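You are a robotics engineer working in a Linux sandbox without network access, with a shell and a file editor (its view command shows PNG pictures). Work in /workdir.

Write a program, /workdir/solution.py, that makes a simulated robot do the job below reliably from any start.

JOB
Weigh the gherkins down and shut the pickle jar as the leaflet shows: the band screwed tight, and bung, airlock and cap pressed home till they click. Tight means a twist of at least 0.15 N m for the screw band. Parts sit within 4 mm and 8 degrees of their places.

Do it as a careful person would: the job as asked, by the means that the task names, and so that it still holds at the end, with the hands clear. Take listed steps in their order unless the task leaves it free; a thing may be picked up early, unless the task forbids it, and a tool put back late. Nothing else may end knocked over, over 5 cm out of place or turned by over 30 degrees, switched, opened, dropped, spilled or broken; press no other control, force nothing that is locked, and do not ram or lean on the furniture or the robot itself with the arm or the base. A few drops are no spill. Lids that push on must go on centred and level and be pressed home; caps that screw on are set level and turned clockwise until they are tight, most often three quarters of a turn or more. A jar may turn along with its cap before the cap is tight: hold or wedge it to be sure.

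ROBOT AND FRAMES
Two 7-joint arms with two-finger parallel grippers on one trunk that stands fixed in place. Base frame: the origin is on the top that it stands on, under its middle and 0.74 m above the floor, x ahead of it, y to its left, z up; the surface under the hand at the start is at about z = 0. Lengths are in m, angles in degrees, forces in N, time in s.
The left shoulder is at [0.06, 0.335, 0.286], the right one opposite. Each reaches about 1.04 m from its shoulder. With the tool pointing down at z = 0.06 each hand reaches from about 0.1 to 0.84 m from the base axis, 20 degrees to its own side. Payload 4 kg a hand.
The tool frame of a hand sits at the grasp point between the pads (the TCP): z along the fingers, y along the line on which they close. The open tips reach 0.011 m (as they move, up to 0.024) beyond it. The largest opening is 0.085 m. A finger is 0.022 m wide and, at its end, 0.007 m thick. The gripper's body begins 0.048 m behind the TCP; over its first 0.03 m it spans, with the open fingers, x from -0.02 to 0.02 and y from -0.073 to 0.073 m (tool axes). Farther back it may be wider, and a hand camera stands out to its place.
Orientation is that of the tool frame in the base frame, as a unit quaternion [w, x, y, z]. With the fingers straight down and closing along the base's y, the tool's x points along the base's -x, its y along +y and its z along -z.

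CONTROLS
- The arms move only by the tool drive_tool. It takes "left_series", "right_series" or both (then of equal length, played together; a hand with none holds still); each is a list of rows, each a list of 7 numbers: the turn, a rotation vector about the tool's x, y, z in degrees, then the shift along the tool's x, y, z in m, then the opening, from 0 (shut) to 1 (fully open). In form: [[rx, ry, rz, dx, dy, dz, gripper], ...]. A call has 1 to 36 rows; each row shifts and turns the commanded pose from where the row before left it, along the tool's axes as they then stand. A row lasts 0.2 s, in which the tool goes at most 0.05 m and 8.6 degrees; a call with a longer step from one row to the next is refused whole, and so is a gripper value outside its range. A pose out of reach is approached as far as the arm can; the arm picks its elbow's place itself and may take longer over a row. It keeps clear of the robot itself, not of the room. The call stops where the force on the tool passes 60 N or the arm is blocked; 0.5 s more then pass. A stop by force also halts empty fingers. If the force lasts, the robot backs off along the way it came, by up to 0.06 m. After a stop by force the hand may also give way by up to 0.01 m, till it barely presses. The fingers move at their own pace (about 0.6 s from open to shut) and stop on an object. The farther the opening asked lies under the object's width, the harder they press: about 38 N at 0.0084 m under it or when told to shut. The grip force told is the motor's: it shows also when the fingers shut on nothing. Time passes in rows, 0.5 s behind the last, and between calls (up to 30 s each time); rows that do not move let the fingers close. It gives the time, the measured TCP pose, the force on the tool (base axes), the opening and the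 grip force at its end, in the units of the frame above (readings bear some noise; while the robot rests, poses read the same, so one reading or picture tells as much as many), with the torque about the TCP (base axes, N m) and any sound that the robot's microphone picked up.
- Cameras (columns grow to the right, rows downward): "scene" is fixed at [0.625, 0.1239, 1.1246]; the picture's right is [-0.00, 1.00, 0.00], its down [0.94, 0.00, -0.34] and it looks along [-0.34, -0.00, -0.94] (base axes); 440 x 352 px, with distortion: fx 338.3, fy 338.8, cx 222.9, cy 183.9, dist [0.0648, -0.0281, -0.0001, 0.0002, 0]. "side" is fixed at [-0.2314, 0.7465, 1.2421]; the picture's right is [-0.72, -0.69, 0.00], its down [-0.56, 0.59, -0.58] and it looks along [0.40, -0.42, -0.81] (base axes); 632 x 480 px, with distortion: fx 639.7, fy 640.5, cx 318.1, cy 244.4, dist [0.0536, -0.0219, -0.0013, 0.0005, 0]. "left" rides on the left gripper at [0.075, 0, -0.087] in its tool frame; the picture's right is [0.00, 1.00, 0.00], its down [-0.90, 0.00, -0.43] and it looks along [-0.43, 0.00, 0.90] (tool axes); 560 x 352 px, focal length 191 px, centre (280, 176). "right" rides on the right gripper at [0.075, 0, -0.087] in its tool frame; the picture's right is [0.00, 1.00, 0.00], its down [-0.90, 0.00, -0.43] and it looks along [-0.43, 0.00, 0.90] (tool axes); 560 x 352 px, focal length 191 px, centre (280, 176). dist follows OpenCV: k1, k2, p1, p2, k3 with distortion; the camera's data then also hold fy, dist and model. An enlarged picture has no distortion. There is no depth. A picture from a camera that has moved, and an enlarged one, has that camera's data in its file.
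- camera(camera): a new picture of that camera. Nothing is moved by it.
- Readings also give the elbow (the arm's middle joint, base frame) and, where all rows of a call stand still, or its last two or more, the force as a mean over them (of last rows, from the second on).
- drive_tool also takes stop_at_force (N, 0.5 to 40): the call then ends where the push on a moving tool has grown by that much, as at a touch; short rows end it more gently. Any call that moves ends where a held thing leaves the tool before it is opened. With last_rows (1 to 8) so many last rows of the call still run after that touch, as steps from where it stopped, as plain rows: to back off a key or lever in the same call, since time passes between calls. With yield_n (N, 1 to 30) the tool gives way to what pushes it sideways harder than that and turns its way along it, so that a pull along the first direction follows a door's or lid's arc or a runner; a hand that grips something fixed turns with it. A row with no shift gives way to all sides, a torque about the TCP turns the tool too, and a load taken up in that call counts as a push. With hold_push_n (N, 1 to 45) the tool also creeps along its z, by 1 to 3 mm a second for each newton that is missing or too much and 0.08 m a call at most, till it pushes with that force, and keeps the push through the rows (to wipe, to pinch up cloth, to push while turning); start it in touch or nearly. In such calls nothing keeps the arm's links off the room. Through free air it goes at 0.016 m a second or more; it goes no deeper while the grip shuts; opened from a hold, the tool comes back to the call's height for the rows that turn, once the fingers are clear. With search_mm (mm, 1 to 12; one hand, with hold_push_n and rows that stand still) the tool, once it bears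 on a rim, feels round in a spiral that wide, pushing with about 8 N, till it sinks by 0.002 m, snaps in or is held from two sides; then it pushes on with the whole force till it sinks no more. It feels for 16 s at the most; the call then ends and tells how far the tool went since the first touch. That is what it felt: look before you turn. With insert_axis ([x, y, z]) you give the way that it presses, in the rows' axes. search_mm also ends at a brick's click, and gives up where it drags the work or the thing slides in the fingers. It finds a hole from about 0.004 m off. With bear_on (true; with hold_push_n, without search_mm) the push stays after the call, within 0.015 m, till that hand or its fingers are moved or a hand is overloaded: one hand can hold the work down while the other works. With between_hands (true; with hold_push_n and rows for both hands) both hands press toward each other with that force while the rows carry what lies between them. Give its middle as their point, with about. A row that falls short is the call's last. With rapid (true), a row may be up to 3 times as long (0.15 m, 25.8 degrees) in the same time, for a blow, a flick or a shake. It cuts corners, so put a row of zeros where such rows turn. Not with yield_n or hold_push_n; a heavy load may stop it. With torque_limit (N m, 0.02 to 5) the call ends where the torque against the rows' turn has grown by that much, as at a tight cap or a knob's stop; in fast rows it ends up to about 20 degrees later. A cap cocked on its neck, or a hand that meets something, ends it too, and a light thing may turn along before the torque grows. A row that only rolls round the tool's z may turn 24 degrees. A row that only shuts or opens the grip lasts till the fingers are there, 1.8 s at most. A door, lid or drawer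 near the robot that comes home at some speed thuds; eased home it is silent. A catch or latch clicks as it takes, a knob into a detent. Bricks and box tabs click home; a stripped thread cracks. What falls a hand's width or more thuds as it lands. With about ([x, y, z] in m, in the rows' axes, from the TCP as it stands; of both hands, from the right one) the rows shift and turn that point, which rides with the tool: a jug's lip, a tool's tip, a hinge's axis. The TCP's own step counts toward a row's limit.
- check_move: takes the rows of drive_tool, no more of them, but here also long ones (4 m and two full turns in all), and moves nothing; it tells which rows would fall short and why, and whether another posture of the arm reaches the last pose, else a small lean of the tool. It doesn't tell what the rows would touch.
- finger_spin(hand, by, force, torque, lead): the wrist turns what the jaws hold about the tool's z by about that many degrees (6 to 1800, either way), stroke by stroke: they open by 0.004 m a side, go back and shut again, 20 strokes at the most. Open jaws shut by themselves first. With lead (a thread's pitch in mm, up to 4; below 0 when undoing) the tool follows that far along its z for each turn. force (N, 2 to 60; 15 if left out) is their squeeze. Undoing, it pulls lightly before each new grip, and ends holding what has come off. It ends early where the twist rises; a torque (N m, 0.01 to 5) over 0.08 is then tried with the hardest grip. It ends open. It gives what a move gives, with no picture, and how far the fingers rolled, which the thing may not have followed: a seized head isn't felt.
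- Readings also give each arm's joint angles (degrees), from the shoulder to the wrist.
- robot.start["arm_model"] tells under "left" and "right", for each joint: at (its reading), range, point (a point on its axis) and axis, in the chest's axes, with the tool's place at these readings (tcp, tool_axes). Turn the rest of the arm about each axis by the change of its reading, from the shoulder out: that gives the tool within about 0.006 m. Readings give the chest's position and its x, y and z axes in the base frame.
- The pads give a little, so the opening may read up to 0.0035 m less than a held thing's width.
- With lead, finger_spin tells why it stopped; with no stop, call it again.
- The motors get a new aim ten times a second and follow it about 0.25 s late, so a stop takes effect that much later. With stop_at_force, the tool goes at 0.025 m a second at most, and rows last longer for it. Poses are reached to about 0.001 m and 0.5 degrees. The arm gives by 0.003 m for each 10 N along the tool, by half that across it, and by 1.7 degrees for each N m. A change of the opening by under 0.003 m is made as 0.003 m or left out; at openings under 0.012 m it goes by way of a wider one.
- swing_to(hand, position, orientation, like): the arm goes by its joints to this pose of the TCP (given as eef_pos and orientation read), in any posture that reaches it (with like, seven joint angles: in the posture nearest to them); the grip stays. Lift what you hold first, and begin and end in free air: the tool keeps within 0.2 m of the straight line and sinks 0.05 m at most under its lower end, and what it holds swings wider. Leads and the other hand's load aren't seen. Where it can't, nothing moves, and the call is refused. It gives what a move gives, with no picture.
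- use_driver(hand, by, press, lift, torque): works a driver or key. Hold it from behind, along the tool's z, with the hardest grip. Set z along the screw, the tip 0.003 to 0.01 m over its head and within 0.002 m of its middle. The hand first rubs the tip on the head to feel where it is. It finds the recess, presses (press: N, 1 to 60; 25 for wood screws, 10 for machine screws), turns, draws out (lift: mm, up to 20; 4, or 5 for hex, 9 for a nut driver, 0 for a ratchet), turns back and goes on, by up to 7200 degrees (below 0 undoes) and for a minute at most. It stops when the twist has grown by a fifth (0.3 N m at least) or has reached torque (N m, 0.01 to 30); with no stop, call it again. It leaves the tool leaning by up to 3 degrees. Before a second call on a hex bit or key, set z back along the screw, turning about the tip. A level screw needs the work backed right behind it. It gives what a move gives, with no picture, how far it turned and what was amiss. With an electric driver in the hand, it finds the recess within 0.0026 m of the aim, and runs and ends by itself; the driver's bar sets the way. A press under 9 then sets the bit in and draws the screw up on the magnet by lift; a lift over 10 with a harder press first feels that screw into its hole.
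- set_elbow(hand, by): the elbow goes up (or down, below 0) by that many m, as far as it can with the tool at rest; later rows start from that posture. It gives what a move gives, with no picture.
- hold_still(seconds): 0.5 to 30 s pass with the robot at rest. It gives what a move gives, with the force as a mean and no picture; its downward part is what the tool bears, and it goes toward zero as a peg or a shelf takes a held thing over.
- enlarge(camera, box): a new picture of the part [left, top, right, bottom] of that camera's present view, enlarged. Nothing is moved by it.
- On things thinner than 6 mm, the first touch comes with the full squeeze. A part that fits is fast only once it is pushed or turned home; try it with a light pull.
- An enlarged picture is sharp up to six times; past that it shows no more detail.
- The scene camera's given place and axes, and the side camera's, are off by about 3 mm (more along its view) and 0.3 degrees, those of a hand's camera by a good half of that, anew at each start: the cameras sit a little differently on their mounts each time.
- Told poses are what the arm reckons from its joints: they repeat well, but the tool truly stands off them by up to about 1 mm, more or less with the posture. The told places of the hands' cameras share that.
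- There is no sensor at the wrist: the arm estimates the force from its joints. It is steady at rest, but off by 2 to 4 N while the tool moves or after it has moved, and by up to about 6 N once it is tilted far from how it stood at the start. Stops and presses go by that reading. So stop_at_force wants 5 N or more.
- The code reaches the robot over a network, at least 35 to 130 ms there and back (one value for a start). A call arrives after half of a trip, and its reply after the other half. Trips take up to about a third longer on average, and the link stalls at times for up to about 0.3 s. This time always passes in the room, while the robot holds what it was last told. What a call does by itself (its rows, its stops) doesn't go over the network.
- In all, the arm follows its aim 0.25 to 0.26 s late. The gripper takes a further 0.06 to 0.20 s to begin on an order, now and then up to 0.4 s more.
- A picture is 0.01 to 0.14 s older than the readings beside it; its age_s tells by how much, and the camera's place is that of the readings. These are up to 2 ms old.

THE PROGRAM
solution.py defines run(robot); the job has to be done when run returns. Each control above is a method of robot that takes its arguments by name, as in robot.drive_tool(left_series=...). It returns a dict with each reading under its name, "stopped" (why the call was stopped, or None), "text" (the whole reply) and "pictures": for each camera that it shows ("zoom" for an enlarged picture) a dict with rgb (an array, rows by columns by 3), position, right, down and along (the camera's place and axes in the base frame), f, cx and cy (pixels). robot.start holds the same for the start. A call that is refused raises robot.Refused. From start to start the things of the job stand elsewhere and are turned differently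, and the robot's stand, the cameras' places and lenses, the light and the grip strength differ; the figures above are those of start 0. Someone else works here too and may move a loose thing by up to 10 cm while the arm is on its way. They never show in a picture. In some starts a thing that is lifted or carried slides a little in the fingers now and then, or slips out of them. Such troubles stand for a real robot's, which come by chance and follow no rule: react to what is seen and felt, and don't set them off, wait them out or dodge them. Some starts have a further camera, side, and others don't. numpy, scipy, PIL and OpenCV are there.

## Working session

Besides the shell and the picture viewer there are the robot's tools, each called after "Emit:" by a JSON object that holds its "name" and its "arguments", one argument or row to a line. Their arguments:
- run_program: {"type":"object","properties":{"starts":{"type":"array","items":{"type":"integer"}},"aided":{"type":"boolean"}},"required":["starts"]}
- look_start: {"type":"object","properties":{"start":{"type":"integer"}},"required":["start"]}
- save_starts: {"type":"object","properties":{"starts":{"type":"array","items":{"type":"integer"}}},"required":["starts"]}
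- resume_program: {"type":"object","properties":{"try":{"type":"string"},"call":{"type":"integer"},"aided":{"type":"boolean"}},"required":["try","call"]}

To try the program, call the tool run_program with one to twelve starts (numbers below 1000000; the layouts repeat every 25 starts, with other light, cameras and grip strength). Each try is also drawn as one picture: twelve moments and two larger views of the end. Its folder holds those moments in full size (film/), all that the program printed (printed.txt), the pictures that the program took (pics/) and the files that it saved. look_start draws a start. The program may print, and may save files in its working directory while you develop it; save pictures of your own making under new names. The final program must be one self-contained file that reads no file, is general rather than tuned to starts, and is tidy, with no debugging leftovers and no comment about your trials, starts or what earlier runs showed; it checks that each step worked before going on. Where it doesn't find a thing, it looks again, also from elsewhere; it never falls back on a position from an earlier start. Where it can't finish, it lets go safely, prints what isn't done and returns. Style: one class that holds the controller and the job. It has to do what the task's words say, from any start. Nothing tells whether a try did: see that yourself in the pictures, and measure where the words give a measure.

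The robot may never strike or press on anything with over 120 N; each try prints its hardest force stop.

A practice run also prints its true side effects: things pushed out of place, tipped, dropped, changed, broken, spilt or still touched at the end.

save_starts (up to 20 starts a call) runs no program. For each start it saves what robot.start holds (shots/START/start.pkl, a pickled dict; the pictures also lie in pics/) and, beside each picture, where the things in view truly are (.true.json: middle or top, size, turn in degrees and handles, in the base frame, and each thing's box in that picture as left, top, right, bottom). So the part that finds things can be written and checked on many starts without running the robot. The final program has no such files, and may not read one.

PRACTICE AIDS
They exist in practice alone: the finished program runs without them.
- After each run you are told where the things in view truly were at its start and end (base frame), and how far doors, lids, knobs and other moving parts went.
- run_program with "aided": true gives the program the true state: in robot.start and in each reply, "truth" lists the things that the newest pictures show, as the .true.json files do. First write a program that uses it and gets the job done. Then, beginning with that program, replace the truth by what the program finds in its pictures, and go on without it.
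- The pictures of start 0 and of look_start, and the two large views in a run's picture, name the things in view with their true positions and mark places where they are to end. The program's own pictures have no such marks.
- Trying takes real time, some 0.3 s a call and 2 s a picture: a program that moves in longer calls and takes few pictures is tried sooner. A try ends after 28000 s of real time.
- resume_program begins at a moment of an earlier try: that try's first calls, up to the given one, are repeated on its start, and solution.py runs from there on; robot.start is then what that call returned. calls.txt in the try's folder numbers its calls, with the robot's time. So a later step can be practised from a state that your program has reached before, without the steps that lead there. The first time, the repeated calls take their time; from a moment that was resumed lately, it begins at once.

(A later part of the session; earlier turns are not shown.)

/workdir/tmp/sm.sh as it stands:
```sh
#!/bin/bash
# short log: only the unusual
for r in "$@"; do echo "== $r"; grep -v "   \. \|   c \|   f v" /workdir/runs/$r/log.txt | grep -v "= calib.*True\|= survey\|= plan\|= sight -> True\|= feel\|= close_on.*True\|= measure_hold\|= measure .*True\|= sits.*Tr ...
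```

Emit:
{"name": "run_program", "arguments": {
  "starts": [4,5,8,9,11,12,13,14,15,16],
  "aided": true
}}

```text
start 4: the program ran to its end; ended at 983 s after 609 calls; force stops 0; side effects: none; picture: runs/042_start4/film.png
truly, at the start (base frame, m): pressing grid middle [0.311, -0.166, 0.018], turned -132.0 degrees; marble weight middle [0.175, 0.267, 0.016], turned 136.0 degrees; marble weight middle [0.357, -0.035, 0.016], turned -24.0 degrees; rubber seal middle [0.684, -0.014, 0.014], turned 160.0 degrees; jar lid middle [0.66, 0.162, 0.013], turned 4.0 degrees; airlock float middle [0.281, -0.006, 0.022], turned 168.0 degrees; screw band middle [0.944, 0.049, 0.023], turned -66.0 degrees; rubber bung middle [0.36, 0.313, 0.011], turned 106.0 degrees; airlock cup middle [0.031, 0.109, 0.018], turned -155.0 degrees; airlock cap middle [0.172, 0.079, 0.012], turned 60.0 degrees; pickle jar middle [0.5, 0.04, 0.088], turned 0.0 degrees; airlock holder middle [0.33, 0.13, 0.01], turned 0.0 degrees; leaflet middle [0.612, 0.389, 0.133], turned 1.0 degrees; seal holder middle [0.67, -0.015, 0.006], turned 45.0 degrees
truly, at the end (base frame, m): pressing grid middle [0.5, 0.041, 0.144], turned -118.0 degrees; marble weight middle [0.474, 0.042, 0.146], turned 179.0 degrees; marble weight middle [0.529, 0.043, 0.146], turned -1.0 degrees; rubber seal middle [0.501, 0.041, 0.174], turned -156.0 degrees; jar lid middle [0.501, 0.041, 0.18], turned -12.0 degrees; airlock float middle [0.5, 0.041, 0.235], turned -82.0 degrees; screw band middle [0.501, 0.041, 0.181], turned -131.0 degrees; rubber bung middle [0.501, 0.041, 0.191], turned 173.0 degrees; airlock cup middle [0.501, 0.041, 0.217], turned -162.0 degrees; airlock cap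 middle [0.5, 0.041, 0.252], turned -35.0 degrees
The gherkins are weighed down and the jar is shut.

start 5: the program ran to its end; ended at 835 s after 549 calls; force stops 0; side effects: none; picture: runs/042_start5/film.png
truly, at the start (base frame, m): pressing grid middle [0.223, 0.13, 0.018], turned 48.0 degrees; marble weight middle [0.494, 0.386, 0.016], turned -6.0 degrees; marble weight middle [0.338, 0.403, 0.016], turned -173.0 degrees; rubber seal middle [0.24, -0.406, 0.002], turned -155.0 degrees; jar lid middle [0.405, -0.195, 0.013], turned -90.0 degrees; airlock float middle [0.187, -0.078, 0.022], turned -69.0 degrees; screw band middle [0.443, -0.365, 0.023], turned -95.0 degrees; rubber bung middle [0.144, 0.314, 0.011], turned -76.0 degrees; airlock cup middle [0.496, 0.263, 0.018], turned -53.0 degrees; airlock cap middle [0.301, 0.303, 0.012], turned -51.0 degrees; pickle jar middle [0.29, -0.05, 0.088], turned -90.0 degrees; airlock holder middle [0.38, 0.12, 0.01], turned -90.0 degrees; leaflet middle [0.614, -0.024, 0.133], turned -95.0 degrees; seal holder middle [0.235, -0.22, 0.006], turned -45.0 degrees
truly, at the end (base frame, m): pressing grid middle [0.29, -0.047, 0.144], turned 12.0 degrees; marble weight middle [0.286, -0.074, 0.146], turned -95.0 degrees; marble weight middle [0.293, -0.019, 0.146], turned 85.0 degrees; rubber seal middle [0.289, -0.047, 0.174], turned -119.0 degrees; jar lid middle [0.288, -0.047, 0.18], turned -67.0 degrees; airlock float middle [0.187, -0.078, 0.022], turned -69.0 degrees; screw band middle [0.289, -0.047, 0.181], turned -150.0 degrees; rubber bung middle [0.516, -0.318, 0.011], turned 30.0 degrees; airlock cup middle [0.337, 0.294, 0.018], turned -168.0 degrees; airlock cap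 middle [0.295, 0.301, 0.012], turned -50.0 degrees
Stopped: the bung was not found within reach
Not done: bung, cup, float, cap

start 8: the program ran to its end; ended at 696 s after 435 calls; force stops 0; side effects: none; picture: runs/042_start8/film.png
truly, at the start (base frame, m): pressing grid middle [0.32, 0.167, 0.018], turned 115.0 degrees; marble weight middle [0.4, 0.45, 0.016], turned -8.0 degrees; marble weight middle [0.339, 0.326, 0.016], turned -121.0 degrees; rubber seal middle [0.181, -0.189, 0.009], turned -18.0 degrees; jar lid middle [0.489, -0.088, 0.013], turned -175.0 degrees; airlock float middle [0.156, 0.083, 0.022], turned -39.0 degrees; screw band middle [0.428, -0.397, 0.023], turned 145.0 degrees; rubber bung middle [0.222, -0.02, 0.011], turned 136.0 degrees; airlock cup middle [0.216, 0.059, 0.018], turned 141.0 degrees; airlock cap middle [0.455, 0.297, 0.012], turned -96.0 degrees; airlock holder middle [0.43, 0.17, 0.01], turned -90.0 degrees; pickle jar middle [0.34, 0.0, 0.088], turned -90.0 degrees; leaflet middle [0.674, -0.032, 0.133], turned -88.0 degrees; seal holder middle [0.263, -0.182, 0.006], turned -53.0 degrees
truly, at the end (base frame, m): pressing grid middle [0.339, 0.001, 0.144], turned 99.0 degrees; marble weight middle [0.338, 0.028, 0.146], turned 92.0 degrees; marble weight middle [0.34, -0.027, 0.146], turned -89.0 degrees; rubber seal middle [0.34, 0.001, 0.174], turned -47.0 degrees; jar lid middle [0.339, 0.001, 0.18], turned -176.0 degrees; airlock float middle [0.156, 0.083, 0.022], turned -39.0 degrees; screw band middle [0.34, 0.001, 0.181], turned 170.0 degrees; rubber bung middle [0.225, -0.185, 0.011], turned 84.0 degrees; airlock cup middle [0.216, 0.059, 0.018], turned 141.0 degrees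; airlock cap middle [0.455, 0.297, 0.012], turned -96.0 degrees
Stopped: the bung was not found within reach
Not done: bung, cup, float, cap

start 9: the program ran to its end; ended at 902 s after 590 calls; force stops 0; side effects: none; picture: runs/042_start9/film.png
truly, at the start (base frame, m): pressing grid middle [0.296, -0.185, 0.018], turned -120.0 degrees; marble weight middle [0.144, 0.087, 0.016], turned -8.0 degrees; marble weight middle [0.289, 0.206, 0.016], turned 110.0 degrees; rubber seal middle [0.729, -0.158, 0.002], turned 126.0 degrees; jar lid middle [0.661, 0.166, 0.013], turned 2.0 degrees; airlock float middle [0.063, 0.107, 0.022], turned 85.0 degrees; screw band middle [0.841, 0.243, 0.023], turned -72.0 degrees; rubber bung middle [0.426, 0.195, 0.011], turned -65.0 degrees; airlock cup middle [0.16, 0.309, 0.018], turned -93.0 degrees; airlock cap middle [0.081, -0.08, 0.012], turned -116.0 degrees; pickle jar middle [0.5, 0.04, 0.088], turned 0.0 degrees; airlock holder middle [0.33, 0.13, 0.01], turned 0.0 degrees; leaflet middle [0.494, 0.381, 0.133], turned 2.0 degrees
truly, at the end (base frame, m): pressing grid middle [0.499, 0.041, 0.144], turned -106.0 degrees; marble weight middle [0.528, 0.041, 0.146], turned -2.0 degrees; marble weight middle [0.472, 0.044, 0.146], turned 178.0 degrees; rubber seal middle [0.501, 0.041, 0.174], turned -129.0 degrees; jar lid middle [0.5, 0.041, 0.18], turned -14.0 degrees; airlock float middle [0.5, 0.042, 0.235], turned 154.0 degrees; screw band middle [0.501, 0.041, 0.181], turned -131.0 degrees; rubber bung middle [0.5, 0.041, 0.191], turned -110.0 degrees; airlock cup middle [0.5, 0.041, 0.217], turned -154.0 degrees; airlock cap middle [0.5, 0.041, 0.251], turned -70.0 degrees
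The gherkins are weighed down and the jar is shut.

start 11: the program ran to its end; ended at 1049 s after 683 calls; force stops 0; side effects: none; picture: runs/042_start11/film.png
truly, at the start (base frame, m): pressing grid middle [0.519, 0.035, 0.018], turned 5.0 degrees; marble weight middle [0.526, 0.187, 0.016], turned 27.0 degrees; marble weight middle [0.35, 0.337, 0.016], turned 8.0 degrees; rubber seal middle [0.244, -0.217, 0.012], turned 103.0 degrees; jar lid middle [0.5, -0.113, 0.013], turned -104.0 degrees; airlock float middle [0.277, 0.238, 0.022], turned 43.0 degrees; screw band middle [0.434, -0.41, 0.023], turned -114.0 degrees; rubber bung middle [0.485, 0.383, 0.011], turned 116.0 degrees; airlock cup middle [0.349, 0.147, 0.018], turned 68.0 degrees; airlock cap middle [0.208, 0.126, 0.012], turned 68.0 degrees; pickle jar middle [0.34, 0.0, 0.088], turned -90.0 degrees; airlock holder middle [0.43, 0.17, 0.01], turned -90.0 degrees; seal holder middle [0.254, -0.193, 0.006], turned -52.0 degrees
truly, at the end (base frame, m): pressing grid middle [0.352, -0.004, 0.144], turned -34.0 degrees; marble weight middle [0.374, 0.011, 0.146], turned 37.0 degrees; marble weight middle [0.33, -0.02, 0.146], turned -143.0 degrees; rubber seal middle [0.351, -0.005, 0.174], turned 65.0 degrees; jar lid middle [0.35, -0.004, 0.18], turned -144.0 degrees; airlock float middle [0.35, -0.003, 0.235], turned -111.0 degrees; screw band middle [0.351, -0.004, 0.181], turned 115.0 degrees; rubber bung middle [0.35, -0.004, 0.191], turned -54.0 degrees; airlock cup middle [0.35, -0.004, 0.217], turned -1.0 degrees; airlock cap middle [0.35, -0.004, 0.251], turned 98.0 degrees
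The gherkins are weighed down and the jar is shut.

start 12: the program ran to its end; ended at 456 s after 262 calls; force stops 0; side effects: none; picture: runs/042_start12/film.png
truly, at the start (base frame, m): pressing grid middle [0.155, -0.009, 0.018], turned 81.0 degrees; marble weight middle [0.467, 0.195, 0.016], turned 115.0 degrees; marble weight middle [0.599, 0.272, 0.016], turned 32.0 degrees; rubber seal middle [0.245, -0.384, 0.009], turned 171.0 degrees; jar lid middle [0.49, -0.272, 0.013], turned -95.0 degrees; airlock float middle [0.497, -0.046, 0.022], turned -92.0 degrees; screw band middle [0.567, -0.438, 0.023], turned 11.0 degrees; rubber bung middle [0.338, 0.174, 0.011], turned -104.0 degrees; airlock cup middle [0.513, -0.105, 0.018], turned 78.0 degrees; airlock cap middle [0.529, 0.103, 0.012], turned -146.0 degrees; leaflet middle [0.674, -0.098, 0.133], turned -90.0 degrees; airlock holder middle [0.43, 0.07, 0.01], turned -90.0 degrees; pickle jar middle [0.34, -0.1, 0.088], turned -90.0 degrees; seal holder middle [0.284, -0.314, 0.006], turned -36.0 degrees
truly, at the end (base frame, m): pressing grid middle [0.341, -0.1, 0.144], turned 51.0 degrees; marble weight middle [0.341, -0.072, 0.146], turned 93.0 degrees; marble weight middle [0.448, -0.042, 0.012], turned -160.0 degrees; rubber seal middle [0.245, -0.384, 0.009], turned 171.0 degrees; jar lid middle [0.49, -0.272, 0.013], turned -95.0 degrees; airlock float middle [0.497, -0.046, 0.022], turned -92.0 degrees; screw band middle [0.567, -0.438, 0.023], turned 11.0 degrees; rubber bung middle [0.338, 0.174, 0.011], turned -104.0 degrees; airlock cup middle [0.513, -0.105, 0.018], turned 78.0 degrees; airlock cap middle [0.529, 0.103, 0.012], turned -146.0 degrees
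Stopped: the weight 2 was not found within reach
Not done: weight 2, seal, lid, band, bung, cup, float, cap

start 13: the program ran to its end; ended at 930 s after 601 calls; force stops 0; side effects: none; picture: runs/042_start13/film.png
truly, at the start (base frame, m): pressing grid middle [0.228, 0.242, 0.018], turned -106.0 degrees; marble weight middle [0.384, 0.468, 0.016], turned 175.0 degrees; marble weight middle [0.202, 0.392, 0.016], turned -68.0 degrees; rubber seal middle [0.148, -0.16, 0.009], turned 117.0 degrees; jar lid middle [0.41, -0.11, 0.013], turned -88.0 degrees; airlock float middle [0.192, 0.508, 0.022], turned -5.0 degrees; screw band middle [0.323, -0.355, 0.023], turned -174.0 degrees; rubber bung middle [0.133, 0.215, 0.011], turned 126.0 degrees; airlock cup middle [0.435, 0.048, 0.018], turned 97.0 degrees; airlock cap middle [0.141, 0.125, 0.012], turned -52.0 degrees; leaflet middle [0.606, 0.138, 0.133], turned -95.0 degrees; airlock holder middle [0.38, 0.22, 0.01], turned -90.0 degrees; pickle jar middle [0.29, 0.05, 0.088], turned -90.0 degrees; seal holder middle [0.205, -0.144, 0.006], turned -43.0 degrees
truly, at the end (base frame, m): pressing grid middle [0.292, 0.053, 0.144], turned -138.0 degrees; marble weight middle [0.294, 0.08, 0.146], turned 88.0 degrees; marble weight middle [0.291, 0.023, 0.146], turned -92.0 degrees; rubber seal middle [0.291, 0.051, 0.174], turned 68.0 degrees; jar lid middle [0.291, 0.051, 0.18], turned -90.0 degrees; airlock float middle [0.192, 0.508, 0.022], turned -5.0 degrees; screw band middle [0.291, 0.051, 0.181], turned -162.0 degrees; rubber bung middle [0.291, 0.051, 0.191], turned 174.0 degrees; airlock cup middle [0.379, 0.026, 0.018], turned -158.0 degrees; airlock cap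 middle [0.141, 0.125, 0.012], turned -52.0 degrees
Stopped: the cup was not found within reach
Not done: cup, float, cap

start 14: the program ran to its end; ended at 852 s after 563 calls; force stops 0; side effects: none; picture: runs/042_start14/film.png
truly, at the start (base frame, m): pressing grid middle [0.152, 0.177, 0.018], turned 117.0 degrees; marble weight middle [0.622, 0.338, 0.016], turned 88.0 degrees; marble weight middle [0.498, 0.096, 0.016], turned -29.0 degrees; rubber seal middle [0.209, -0.191, 0.009], turned -105.0 degrees; jar lid middle [0.473, -0.137, 0.013], turned -91.0 degrees; airlock float middle [0.485, -0.038, 0.022], turned 68.0 degrees; screw band middle [0.595, -0.316, 0.023], turned 156.0 degrees; rubber bung middle [0.267, 0.253, 0.011], turned 47.0 degrees; airlock cup middle [0.178, 0.367, 0.018], turned -112.0 degrees; airlock cap middle [0.49, 0.429, 0.012], turned 165.0 degrees; pickle jar middle [0.34, 0.05, 0.088], turned -90.0 degrees; airlock holder middle [0.43, 0.22, 0.01], turned -90.0 degrees; seal holder middle [0.279, -0.133, 0.006], turned -40.0 degrees; leaflet middle [0.675, 0.04, 0.133], turned -92.0 degrees
truly, at the end (base frame, m): pressing grid middle [0.338, 0.053, 0.144], turned 78.0 degrees; marble weight middle [0.341, 0.083, 0.146], turned 84.0 degrees; marble weight middle [0.337, 0.025, 0.146], turned -96.0 degrees; rubber seal middle [0.337, 0.055, 0.174], turned -141.0 degrees; jar lid middle [0.337, 0.054, 0.18], turned -68.0 degrees; airlock float middle [0.485, -0.038, 0.022], turned 68.0 degrees; screw band middle [0.338, 0.055, 0.181], turned -137.0 degrees; rubber bung middle [0.258, -0.259, 0.011], turned 147.0 degrees; airlock cup middle [0.178, 0.367, 0.018], turned -112.0 degrees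; airlock cap middle [0.49, 0.429, 0.012], turned 165.0 degrees
Stopped: the bung was not found within reach
Not done: bung, cup, float, cap

start 15: the program ran to its end; ended at 411 s after 254 calls; force stops 0; side effects: none; picture: runs/042_start15/film.png
truly, at the start (base frame, m): pressing grid middle [0.295, 0.169, 0.018], turned -174.0 degrees; marble weight middle [0.474, 0.325, 0.016], turned 134.0 degrees; marble weight middle [0.157, 0.19, 0.016], turned 88.0 degrees; rubber seal middle [0.1, -0.127, 0.009], turned -3.0 degrees; jar lid middle [0.505, 0.001, 0.013], turned 110.0 degrees; airlock float middle [0.367, 0.431, 0.022], turned 167.0 degrees; screw band middle [0.405, -0.409, 0.023], turned -69.0 degrees; rubber bung middle [0.38, 0.132, 0.011], turned 1.0 degrees; airlock cup middle [0.516, 0.16, 0.018], turned 156.0 degrees; airlock cap middle [0.229, 0.269, 0.012], turned 160.0 degrees; pickle jar middle [0.34, 0.0, 0.088], turned -90.0 degrees; airlock holder middle [0.43, 0.17, 0.01], turned -90.0 degrees; leaflet middle [0.711, 0.029, 0.133], turned -90.0 degrees
truly, at the end (base frame, m): pressing grid middle [0.34, 0.0, 0.144], turned 171.0 degrees; marble weight middle [0.341, 0.027, 0.146], turned 90.0 degrees; marble weight middle [0.341, -0.028, 0.146], turned -90.0 degrees; rubber seal middle [0.34, 0.0, 0.174], turned 77.0 degrees; jar lid middle [0.505, 0.001, 0.013], turned 110.0 degrees; airlock float middle [0.367, 0.431, 0.022], turned 167.0 degrees; screw band middle [0.405, -0.409, 0.023], turned -69.0 degrees; rubber bung middle [0.38, 0.132, 0.011], turned 1.0 degrees; airlock cup middle [0.516, 0.16, 0.018], turned 156.0 degrees; airlock cap middle [0.229, 0.269, 0.012], turned 160.0 degrees
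Stopped: the seal was not found within reach
Not done: seal, lid, band, bung, cup, float, cap

start 16: the program ran to its end; ended at 573 s after 376 calls; force stops 0; side effects: none; picture: runs/042_start16/film.png
truly, at the start (base frame, m): pressing grid middle [0.134, 0.087, 0.018], turned 76.0 degrees; marble weight middle [0.475, 0.222, 0.016], turned 116.0 degrees; marble weight middle [0.454, 0.072, 0.016], turned -175.0 degrees; rubber seal middle [0.233, -0.312, 0.01], turned -66.0 degrees; jar lid middle [0.455, -0.266, 0.013], turned -107.0 degrees; airlock float middle [0.45, -0.011, 0.022], turned 5.0 degrees; screw band middle [0.412, -0.523, 0.023], turned -124.0 degrees; rubber bung middle [0.28, 0.335, 0.011], turned 30.0 degrees; airlock cup middle [0.277, 0.128, 0.018], turned -168.0 degrees; airlock cap middle [0.098, 0.222, 0.012], turned -131.0 degrees; leaflet middle [0.664, -0.05, 0.133], turned -90.0 degrees; seal holder middle [0.241, -0.276, 0.006], turned -11.0 degrees; pickle jar middle [0.29, -0.1, 0.088], turned -90.0 degrees; airlock holder middle [0.38, 0.07, 0.01], turned -90.0 degrees
truly, at the end (base frame, m): pressing grid middle [0.291, -0.095, 0.144], turned 42.0 degrees; marble weight middle [0.292, -0.067, 0.146], turned 87.0 degrees; marble weight middle [0.289, -0.123, 0.146], turned -93.0 degrees; rubber seal middle [0.29, -0.097, 0.174], turned -90.0 degrees; jar lid middle [0.289, -0.096, 0.18], turned -82.0 degrees; airlock float middle [0.449, -0.011, 0.022], turned 6.0 degrees; screw band middle [0.29, -0.096, 0.181], turned -149.0 degrees; rubber bung middle [0.141, 0.052, 0.011], turned 23.0 degrees; airlock cup middle [0.277, 0.128, 0.018], turned -168.0 degrees; airlock cap middle [0.098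, 0.222, 0.012], turned -131.0 degrees
Stopped: there is no free place for the bung
Not done: bung, cup, float, cap
```

```bash
cd /workdir; sed -i 's/grep -v "= calib/grep -v "{ search\\|{ recover\\|= recover.*False\\|= calib/' tmp/sm.sh; tmp/sm.sh 042_start{4,5,8,9,11} | cut -c1-140
```

```text
== 042_start4
44:grid 77:weight1 111:weight2 143:seal 177:lid 208:band 
 220    = close_on left -> False 
 236    = close_on left -> False 
 249   = pick band -> False 
 249   { put_aside
 256   = put_aside -> None 
(120.1,False) (229.8,False) (21.42,True) 396:bung 
 406       >> drive_tool ['stopped in row 1 (left hand): the held thing left the tool; the commanded pose is now the measured one']
 408    = close_on left -> False 
 421    NO DROP
461:cup 496:float 
 512    DROP float (399.9,215.8,74.2 y30 t50.0)
 518    = search float -> None (394.1,209.2,10.4 y130 t90.0)
552:cap 
 566    DROP cap (327.2,141.2,75.1 y-120 t74.9)
 572    = search cap -> None (176.1,113.0,20.7 y-80 t90.0)
 609  END ['grid', 'weight 1', 'weight 2', 'seal', 'lid', 'band', 'bung', 'cup', 'float', 'cap'] t 982.7 cpu 113.915887136
== 042_start5
26:grid 59:weight1 
  73    SLIP swing_to the weight 1 slipped out of the hand ['(351.8,383.2,87.7 y92 t179.6)', '(227.7,-335.2,516.5 y-7 t159.9)']
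  78    = search weight 1 -> None (363.8,390.9,0.0 y-173 t0.0)
  88    SLIP drive_tool the weight 1 slipped out of the hand ['(342.4,390.6,81.2 y93 t179.6)', '(227.6,-335.0,516.5 y-7 t159.9)']
  93    = search weight 1 -> None (375.8,394.9,0.0 y-173 t0.0)
125:weight2 
 136    = close_on left -> False 
 153    SLIP swing_to the weight 2 slipped out of the hand ['(516.0,246.9,173.4 y60 t175.2)', '(226.8,-335.7,516.4 y-7 t159.9)']
 158    = search weight 2 -> None (497.8,136.1,0.0 y-155 t0.0)
191:seal 226:lid 259:band (119.4,False) (220.3,False) (35.45,True) 400:bung 
 415    DROP bung (389.6,-219.7,74.7 y150 t60.0)
 421    = search bung -> None (512.0,-314.0,0.0 y0 t0.0)
 426    = measure right bung -> False (512.0,-314.0,0.0 y0 t0.0)T(516,-318,11 f-11 y30 t63)
 485    = search bung -> None (530.0,-322.0,21.6 y180 t180.0)
 489    = measure right bung -> False (530.0,-322.0,21.6 y180 t180.0)T(516,-318,11 f-11 y30 t63)
 549  END ['grid', 'weight 1', 'weight 2', 'seal', 'lid', 'band'] t 834.6 cpu 88.13227878900001
== 042_start8
44:grid 78:weight1 111:weight2 143:seal 174:lid 209:band (120,False) (170,False) (81.02,True) 349:bung 
 365    REFUSED swing_to it found no way there; nothing moved
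 366    SLIP swing_to the bung slipped out of the hand ['(227.4,334.5,516.6 y6 t160.0)', '(247.5,-190.7,166.4 y136 t147.5)']
 371    = search bung -> None (220.0,-178.0,0.0 y0 t0.0)
 435  END ['grid', 'weight 1', 'weight 2', 'seal', 'lid', 'band'] t 696.4 cpu 78.546708575
== 042_start9
44:grid 77:weight1 110:weight2 143:seal 
 177   = sits seal -> False 
 201     SLIP drive_tool the seal slipped out of the hand ['(227.8,335.1,517.0 y53 t160.0)', '(528.7,-8.5,200.3 y30 t179.4)']
 206   = recover seal -> True 
206:lid 241:band (120.4,False) (230.3,False) (21.07,True) 382:bung 
 392       >> drive_tool ['stopped in row 1 (left hand): the held thing left the tool; the commanded pose is now the measured one']
 395    NO DROP
435:cup 
 448   = pick cup -> False 
 448   { put_aside
 456   = put_aside -> None 
 471    REFUSED swing_to it found no way there; nothing moved
494:float 
 509    DROP float (299.4,42.2,75.0 y60 t50.1)
 515    = search float -> None (286.2,23.6,10.4 y-80 t90.0)
551:cap 
 564    NO DROP
 590  END ['grid', 'weight 1', 'weight 2', 'seal', 'lid', 'band', 'bung', 'cup', 'float', 'cap'] t 902.2 cpu 69.735676614
== 042_start11
44:grid 77:weight1 110:weight2 144:seal 178:lid 213:band (120.1,False) (169.6,False) (136.4,True) 364:bung 
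 379    DROP bung (449.2,167.9,74.4 y-120 t75.0)
 385    = search bung -> None (533.3,157.8,5.9 y60 t61.0)
 412      >> drive_tool ['the left tool went since the first touch: [-0.0012, 0.0002, -0.0002]', 'stopped in row 8 (left hand): it sank and 
 427      >> drive_tool ['the left tool went since the first touch: [-0.0016, -0.0008, -0.0052]', 'stopped in row 8 (left hand): it sank and
 445      >> drive_tool ['the left tool went since the first touch: [0.0004, 0.0051, -0.0026]', 'stopped in row 8 (left hand): it sank and b
 479      >> drive_tool ['the left tool went since the first touch: [-0.0035, -0.0053, -0.0097]', 'stopped in row 8 (left hand): it sank and
 483   = lower bung -> False 
 483   { put_aside
 492   = put_aside -> None 
544:cup 
 559    REFUSED swing_to it found no way there; nothing moved
 583      >> drive_tool ['stopped in row 2 (left hand): the held thing left the tool; the commanded pose is now the measured one']
584:float 
 598    DROP float (251.1,168.8,75.1 y30 t49.9)
 604    = search float -> None (248.8,200.1,10.4 y-140 t90.0)
644:cap 
 657    NO DROP
 683  END ['grid', 'weight 1', 'weight 2', 'seal', 'lid', 'band', 'bung', 'cup', 'float', 'cap'] t 1048.6 cpu 89.349990674
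```

```bash
cd /workdir; tmp/sm.sh 042_start{12,13,14,15,16} | cut -c1-150
```

```text
== 042_start12
44:grid 77:weight1 110:weight2 
 128    SLIP swing_to the weight 2 slipped out of the hand ['(376.0,-53.5,266.4 y-178 t179.5)', '(227.9,-334.9,516.9 y-45 t160.3)']
 135    = search weight 2 -> None (469.1,-39.4,0.0 y-164 t0.0)
 140    = measure right weight 2 -> False (469.1,-39.4,0.0 y-164 t0.0)T(341,-72,146 f130 y93 t0) T(448,-42,12 f-12 y-160 t132)
 199    = search weight 2 -> None (11.2,592.0,0.0 y-93 t0.0)
 262  END ['grid', 'weight 1'] t 456.4 cpu 67.83961514
== 042_start13
44:grid 75:weight1 105:weight2 
 118   = pick weight 2 -> False 
 118   { put_aside
 131   = put_aside -> None 
165:seal 197:lid 231:band (120.3,False) (230.2,False) (20.96,True) 372:bung 
 385    NO DROP
 400      >> drive_tool ['the left tool went since the first touch: [0.0003, -0.0004, -0.0076]', 'stopped in row 8 (left hand): it sank and bears agai
412:cup 
 436    = search cup -> None (615.8,-77.3,15.1 y10 t84.2)
 441    = search cup -> None (670.6,-8.0,15.1 y180 t84.2)
 465    = search cup -> None (508.0,0.6,15.1 y-90 t84.2)
 471    = search cup -> None (382.0,56.6,15.1 y-90 t84.2)
 476    = search cup -> None (331.5,-15.3,15.1 y30 t84.2)
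 482    = search cup -> None (546.5,-75.3,15.1 y150 t84.2)
 541    = search cup -> None (549.8,-69.3,15.1 y10 t84.2)
 601  END ['grid', 'weight 1', 'weight 2', 'seal', 'lid', 'band', 'bung'] t 929.7 cpu 87.54342241299999
== 042_start14
44:grid 78:weight1 112:weight2 146:seal 178:lid 213:band (120.4,False) (230.7,False) (25.78,True) 355:bung 
 371    DROP bung (337.1,-144.4,75.3 y-60 t75.1)
 377    = search bung -> None (268.3,-249.1,13.9 y-140 t90.0)
 381    = measure right bung -> False (268.3,-249.1,13.9 y-140 t90.0)T(258,-259,11 f-11 y147 t63)
 440    = search bung -> None (248.0,-274.0,21.6 y180 t180.0)
 444    = measure right bung -> False (248.0,-274.0,21.6 y180 t180.0)T(258,-259,11 f-11 y147 t63)
 503    = search bung -> None (745.9,268.6,13.9 y-100 t90.0)
 563  END ['grid', 'weight 1', 'weight 2', 'seal', 'lid', 'band'] t 852.1 cpu 123.247717234
== 042_start15
44:grid 77:weight1 111:weight2 145:seal 
 179   = sits seal -> False 
 190    = close_on right -> False 
 254  END ['grid', 'weight 1', 'weight 2'] t 411.3 cpu 49.165564110999995
== 042_start16
26:grid 59:weight1 89:weight2 123:seal 155:lid 187:band (119.9,False) (219.7,False) (35.84,True) 328:bung 
 343    DROP bung (462.5,3.4,75.1 y-120 t74.8)
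 349    = search bung -> None (502.0,-10.0,0.0 y0 t0.0)
 365   = pick bung -> False 
 365   { put_aside
 365  { put_aside
 372     >> drive_tool ['stopped in row 1 (left hand): the held thing left the tool; the commanded pose is now the measured one']
 374  = put_aside -> None 
 376  END ['grid', 'weight 1', 'weight 2', 'seal', 'lid', 'band'] t 572.9 cpu 37.041226938
```

```bash
cd /workdir; wc -l src/*.py; cat src/a_geom.py
```

```text
  194 src/a_geom.py
   83 src/b_mesh.py
  201 src/c_parts.py
  291 src/d_vision.py
  843 src/e_job.py
 1612 total
"""Weighs the gherkins down and shuts the pickle jar, as its leaflet shows.

Lengths are in metres unless a name or a note says millimetres, angles are in
degrees, and poses are 4 x 4 matrices in the robot's base frame.
"""
import heapq
from types import SimpleNamespace

import cv2
import numpy as np
from scipy.spatial import cKDTree
from scipy.spatial.transform import Rotation

MM = 0.001
HANDS = ("left", "right")
OTHER = {"left": "right", "right": "left"}


# ---------------------------------------------------------------- geometry

def rot(axis, degrees):
    """Turn about axis 0, 1 or 2; an array of angles gives an array of poses."""
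    angle = np.radians(np.asarray(degrees, float))
    pose = np.broadcast_to(np.eye(4), angle.shape + (4, 4)).copy()
    i, j = (axis + 1) % 3, (axis + 2) % 3
    pose[..., i, i] = pose[..., j, j] = np.cos(angle)
    pose[..., j, i] = np.sin(angle)
    pose[..., i, j] = -np.sin(angle)
    return pose


def shift(x=0.0, y=0.0, z=0.0):
    pose = np.eye(4)
    pose[:3, 3] = x, y, z
    return pose


def swivel(point, degrees):
    """Turn about the upright through a point."""
    return shift(*point) @ rot(2, degrees) @ shift(*-point)


def screw(step):
    """Pose from a shift and a rotation vector in degrees."""
    pose = shift(*step[:3])
    pose[:3, :3] = cv2.Rodrigues(np.radians(np.asarray(step[3:], float)))[0]
    return pose


def between(a, b):
    """Shift and rotation vector that lead from pose a to pose b, in a's axes."""
    step = np.linalg.inv(a) @ b
    turn = Rotation.from_matrix(step[:3, :3]).as_rotvec(degrees=True)
    return np.r_[step[:3, 3], turn]


def line(a, b, pace=0.04, turn=7.0):
    """Evenly spaced poses on the straight way from a to b, without a."""
    step = between(a, b)
    count = int(max(np.linalg.norm(step[:3]) / pace, np.linalg.norm(step[3:]) / turn)) + 1
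    return [a @ screw(step * (i + 1) / count) for i in range(count)]


def apply(pose, points):
    return np.asarray(points) @ pose[:3, :3].T + pose[:3, 3]


def wrap(degrees, period=360.0):
    return (degrees + period / 2) % period - period / 2


def heading(vector):
    return np.degrees(np.arctan2(vector[1], vector[0]))


def lean(pose):
    """Angle between a pose's z axis and straight up."""
    return np.degrees(np.arccos(np.clip(pose[2, 2], -1, 1)))


def spins(count=24):
    return rot(2, np.arange(count) * 360 / count)


def circle(pose, radius, count=24):
    return (pose @ spins(count) @ [radius, 0, 0, 1])[:, :3]


def apart(a, b):
    """Distance between two poses, seen from above."""
    return float(np.hypot(*(a[:2, 3] - b[:2, 3])))


# ---------------------------------------------------------------- the robot

SHOULDER = {"left": np.array([0.06, 0.335, 0.286]), "right": np.array([0.06, -0.335, 0.286])}
JOINT_SIGNS = {"left": np.array([-1, 1, 1, 1, 1, 1, 1]), "right": np.array([1, 1, -1, 1, -1, 1, -1])}
UPPER_ARM, FOREARM, HAND_LENGTH = 0.4208, 0.3143, 0.3095
JOINT_LOW = np.array([-150, -60, -90, 20, -140, 12, -168])
JOINT_HIGH = np.array([150, 110, 90, 142, 140, 113, 168])
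PARKED = np.array([0.0, -30, 0, 90, 0, 100, 0])
FULL_OPENING = 0.085
GRASP_ROOM = 0.014
TOOL_DOWN = rot(1, 180)
CAMERA_MOUNT = shift(0.075, 0, -0.0877) @ rot(1, -25.5) @ rot(2, 90)
HAND_LENS = np.array([[191.2, 0, 280], [0, 191.2, 176], [0, 0, 1]])
HAND_PICTURE = (560, 352)


def arm_frames(hand, joints):
    """Elbow, wrist and tool poses for joint angles that all count about +z or +y."""
    q = np.moveaxis(np.asarray(joints, float), -1, 0)
    elbow = shift(*SHOULDER[hand]) @ rot(2, q[0]) @ rot(1, q[1]) @ rot(2, q[2]) @ shift(z=UPPER_ARM)
    wrist = elbow @ rot(1, q[3]) @ rot(2, q[4]) @ shift(z=FOREARM)
    return elbow, wrist, wrist @ rot(1, q[5]) @ rot(2, q[6] + 180) @ shift(z=HAND_LENGTH)


def arm_joints(hand, tool):
    """Joint angles that put the tool at these poses with the elbow straight up."""
    tool = np.asarray(tool)
    x, y, z = np.moveaxis(tool[..., :3, 3] - HAND_LENGTH * tool[..., :3, 2] - SHOULDER[hand], -1, 0)
    cosine = (x * x + y * y + z * z - UPPER_ARM ** 2 - FOREARM ** 2) / (2 * UPPER_ARM * FOREARM)
    bend = np.arccos(np.clip(cosine, -1, 1))
    rise = np.arctan2(np.hypot(x, y), z) - np.arctan2(FOREARM * np.sin(bend), UPPER_ARM + FOREARM * np.cos(bend))
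    swing = np.arctan2(y, x)
    rest = rot(1, -np.degrees(rise + bend)) @ rot(2, -np.degrees(swing)) @ tool
    return np.degrees(np.stack([
        swing, rise, 0 * rise, bend, np.arctan2(rest[..., 1, 2], rest[..., 0, 2]),
        np.arccos(np.clip(rest[..., 2, 2], -1, 1)), np.arctan2(-rest[..., 2, 1], rest[..., 2, 0])], -1))


def joint_room(joints):
    """Degrees left to the nearest limit; below zero the pose is out of reach."""
    return np.minimum(joints - JOINT_LOW, JOINT_HIGH - joints).min(-1)


def strain(hand, tool):
    """How awkward these tool poses are for an arm; endless where they are out of reach."""
    joints = arm_joints(hand, tool)
    room = joint_room(joints)
    across = np.maximum(-np.sign(SHOULDER[hand][1]) * tool[..., 1, 3], 0)
    awkward = 0.4 * np.maximum(20 - room, 0) + 0.03 * np.abs(joints[..., 4]) + 0.01 * np.abs(joints[..., 6])
    return np.where(room > 0, awkward + 0.05 * np.maximum(60 - joints[..., 3], 0) + 40 * across, np.inf)


def detours(hand, joints):
    """Postures near a given one that take the hand up, back or aside, out of the way of things."""
    tool = arm_frames(hand, joints)[2]
    tools = [shift(z=up) @ tool for up in (0.03, 0.07, 0.14, 0.24)] + [tool @ shift(z=-back) for back in (0.06, 0.14)]
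    tools += [shift(*place) @ tool for aside, up in ((0.05, 0.05), (0.16, 0.06), (0.1, 0.2))
              for place in circle(shift(z=up), aside, 6)]
    folded = [joints + part * (PARKED - joints) * [0, 1, 1, 1, 1, 1, 0] for part in (0.3, 0.6, 1.0)]
    return [posture for posture in [*arm_joints(hand, np.array(tools)), *folded] if joint_room(posture) > -3]


def tip_reach(opening):
    """How far the finger tips stand out beyond the TCP at this opening."""
    return 0.011 + np.sqrt(0.05715 ** 2 - (opening / 2 - 0.0049) ** 2) - 0.0437


def tip_height(tools, width):
    """How high the finger tips stay while they shut on a thing of this width."""
    half = (width + GRASP_ROOM) / 2 + 0.007
    return (tools[:, 2, 3] + tools[:, 2, 2] * (tip_reach(width) - 0.0043) - 0.0043
            - 0.0066 * np.abs(tools[:, 2, 0]) - half * np.abs(tools[:, 2, 1]))


def hand_balls(opening):
    """Balls (x, y, z, radius) that cover the hand, in the tool frame; the pads come first."""
    tip, half = tip_reach(opening), opening / 2
    balls = [(x, side * (half + 0.0035), tip - back, 0.0055)
             for side in (-1, 1) for x in (-0.006, 0.006) for back in (0.0055, 0.016, 0.027)]
    for side in (-1, 1):
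        balls += [(0, side * (half + 0.006), tip - 0.044, 0.016),
                  (0, side * (half * 0.8 + 0.02), tip - 0.066, 0.022),
                  (0, side * (half * 0.2 + 0.044), -0.07, 0.023),
                  (0.05, side * 0.025, -0.165, 0.034)]
    balls += [(0.075, 0, -0.1, 0.032)]
    balls += [(0, 0, -back, 0.048) for back in (0.1, 0.14, 0.18, 0.22, 0.26, 0.31)]
    return np.array(balls)


PAD_BALLS = 12


def arm_balls(hand, joints, carried):
    """Balls that cover the arm in each posture: those given in the tool frame, then the links."""
    elbow, wrist, tool = arm_frames(hand, np.atleast_2d(joints))
    elbow, wrist = elbow[:, None, :3, 3], wrist[:, None, :3, 3]
    along = np.linspace(0.2, 1, 5)[:, None]
    centres = np.concatenate([carried[:, :3] @ tool[:, :3, :3].transpose(0, 2, 1) + tool[:, None, :3, 3],
                              wrist + along * (elbow - wrist),
                              SHOULDER[hand] + along * (elbow - SHOULDER[hand])], 1)
    return centres, np.r_[carried[:, 3], np.full(10, 0.058)]
```

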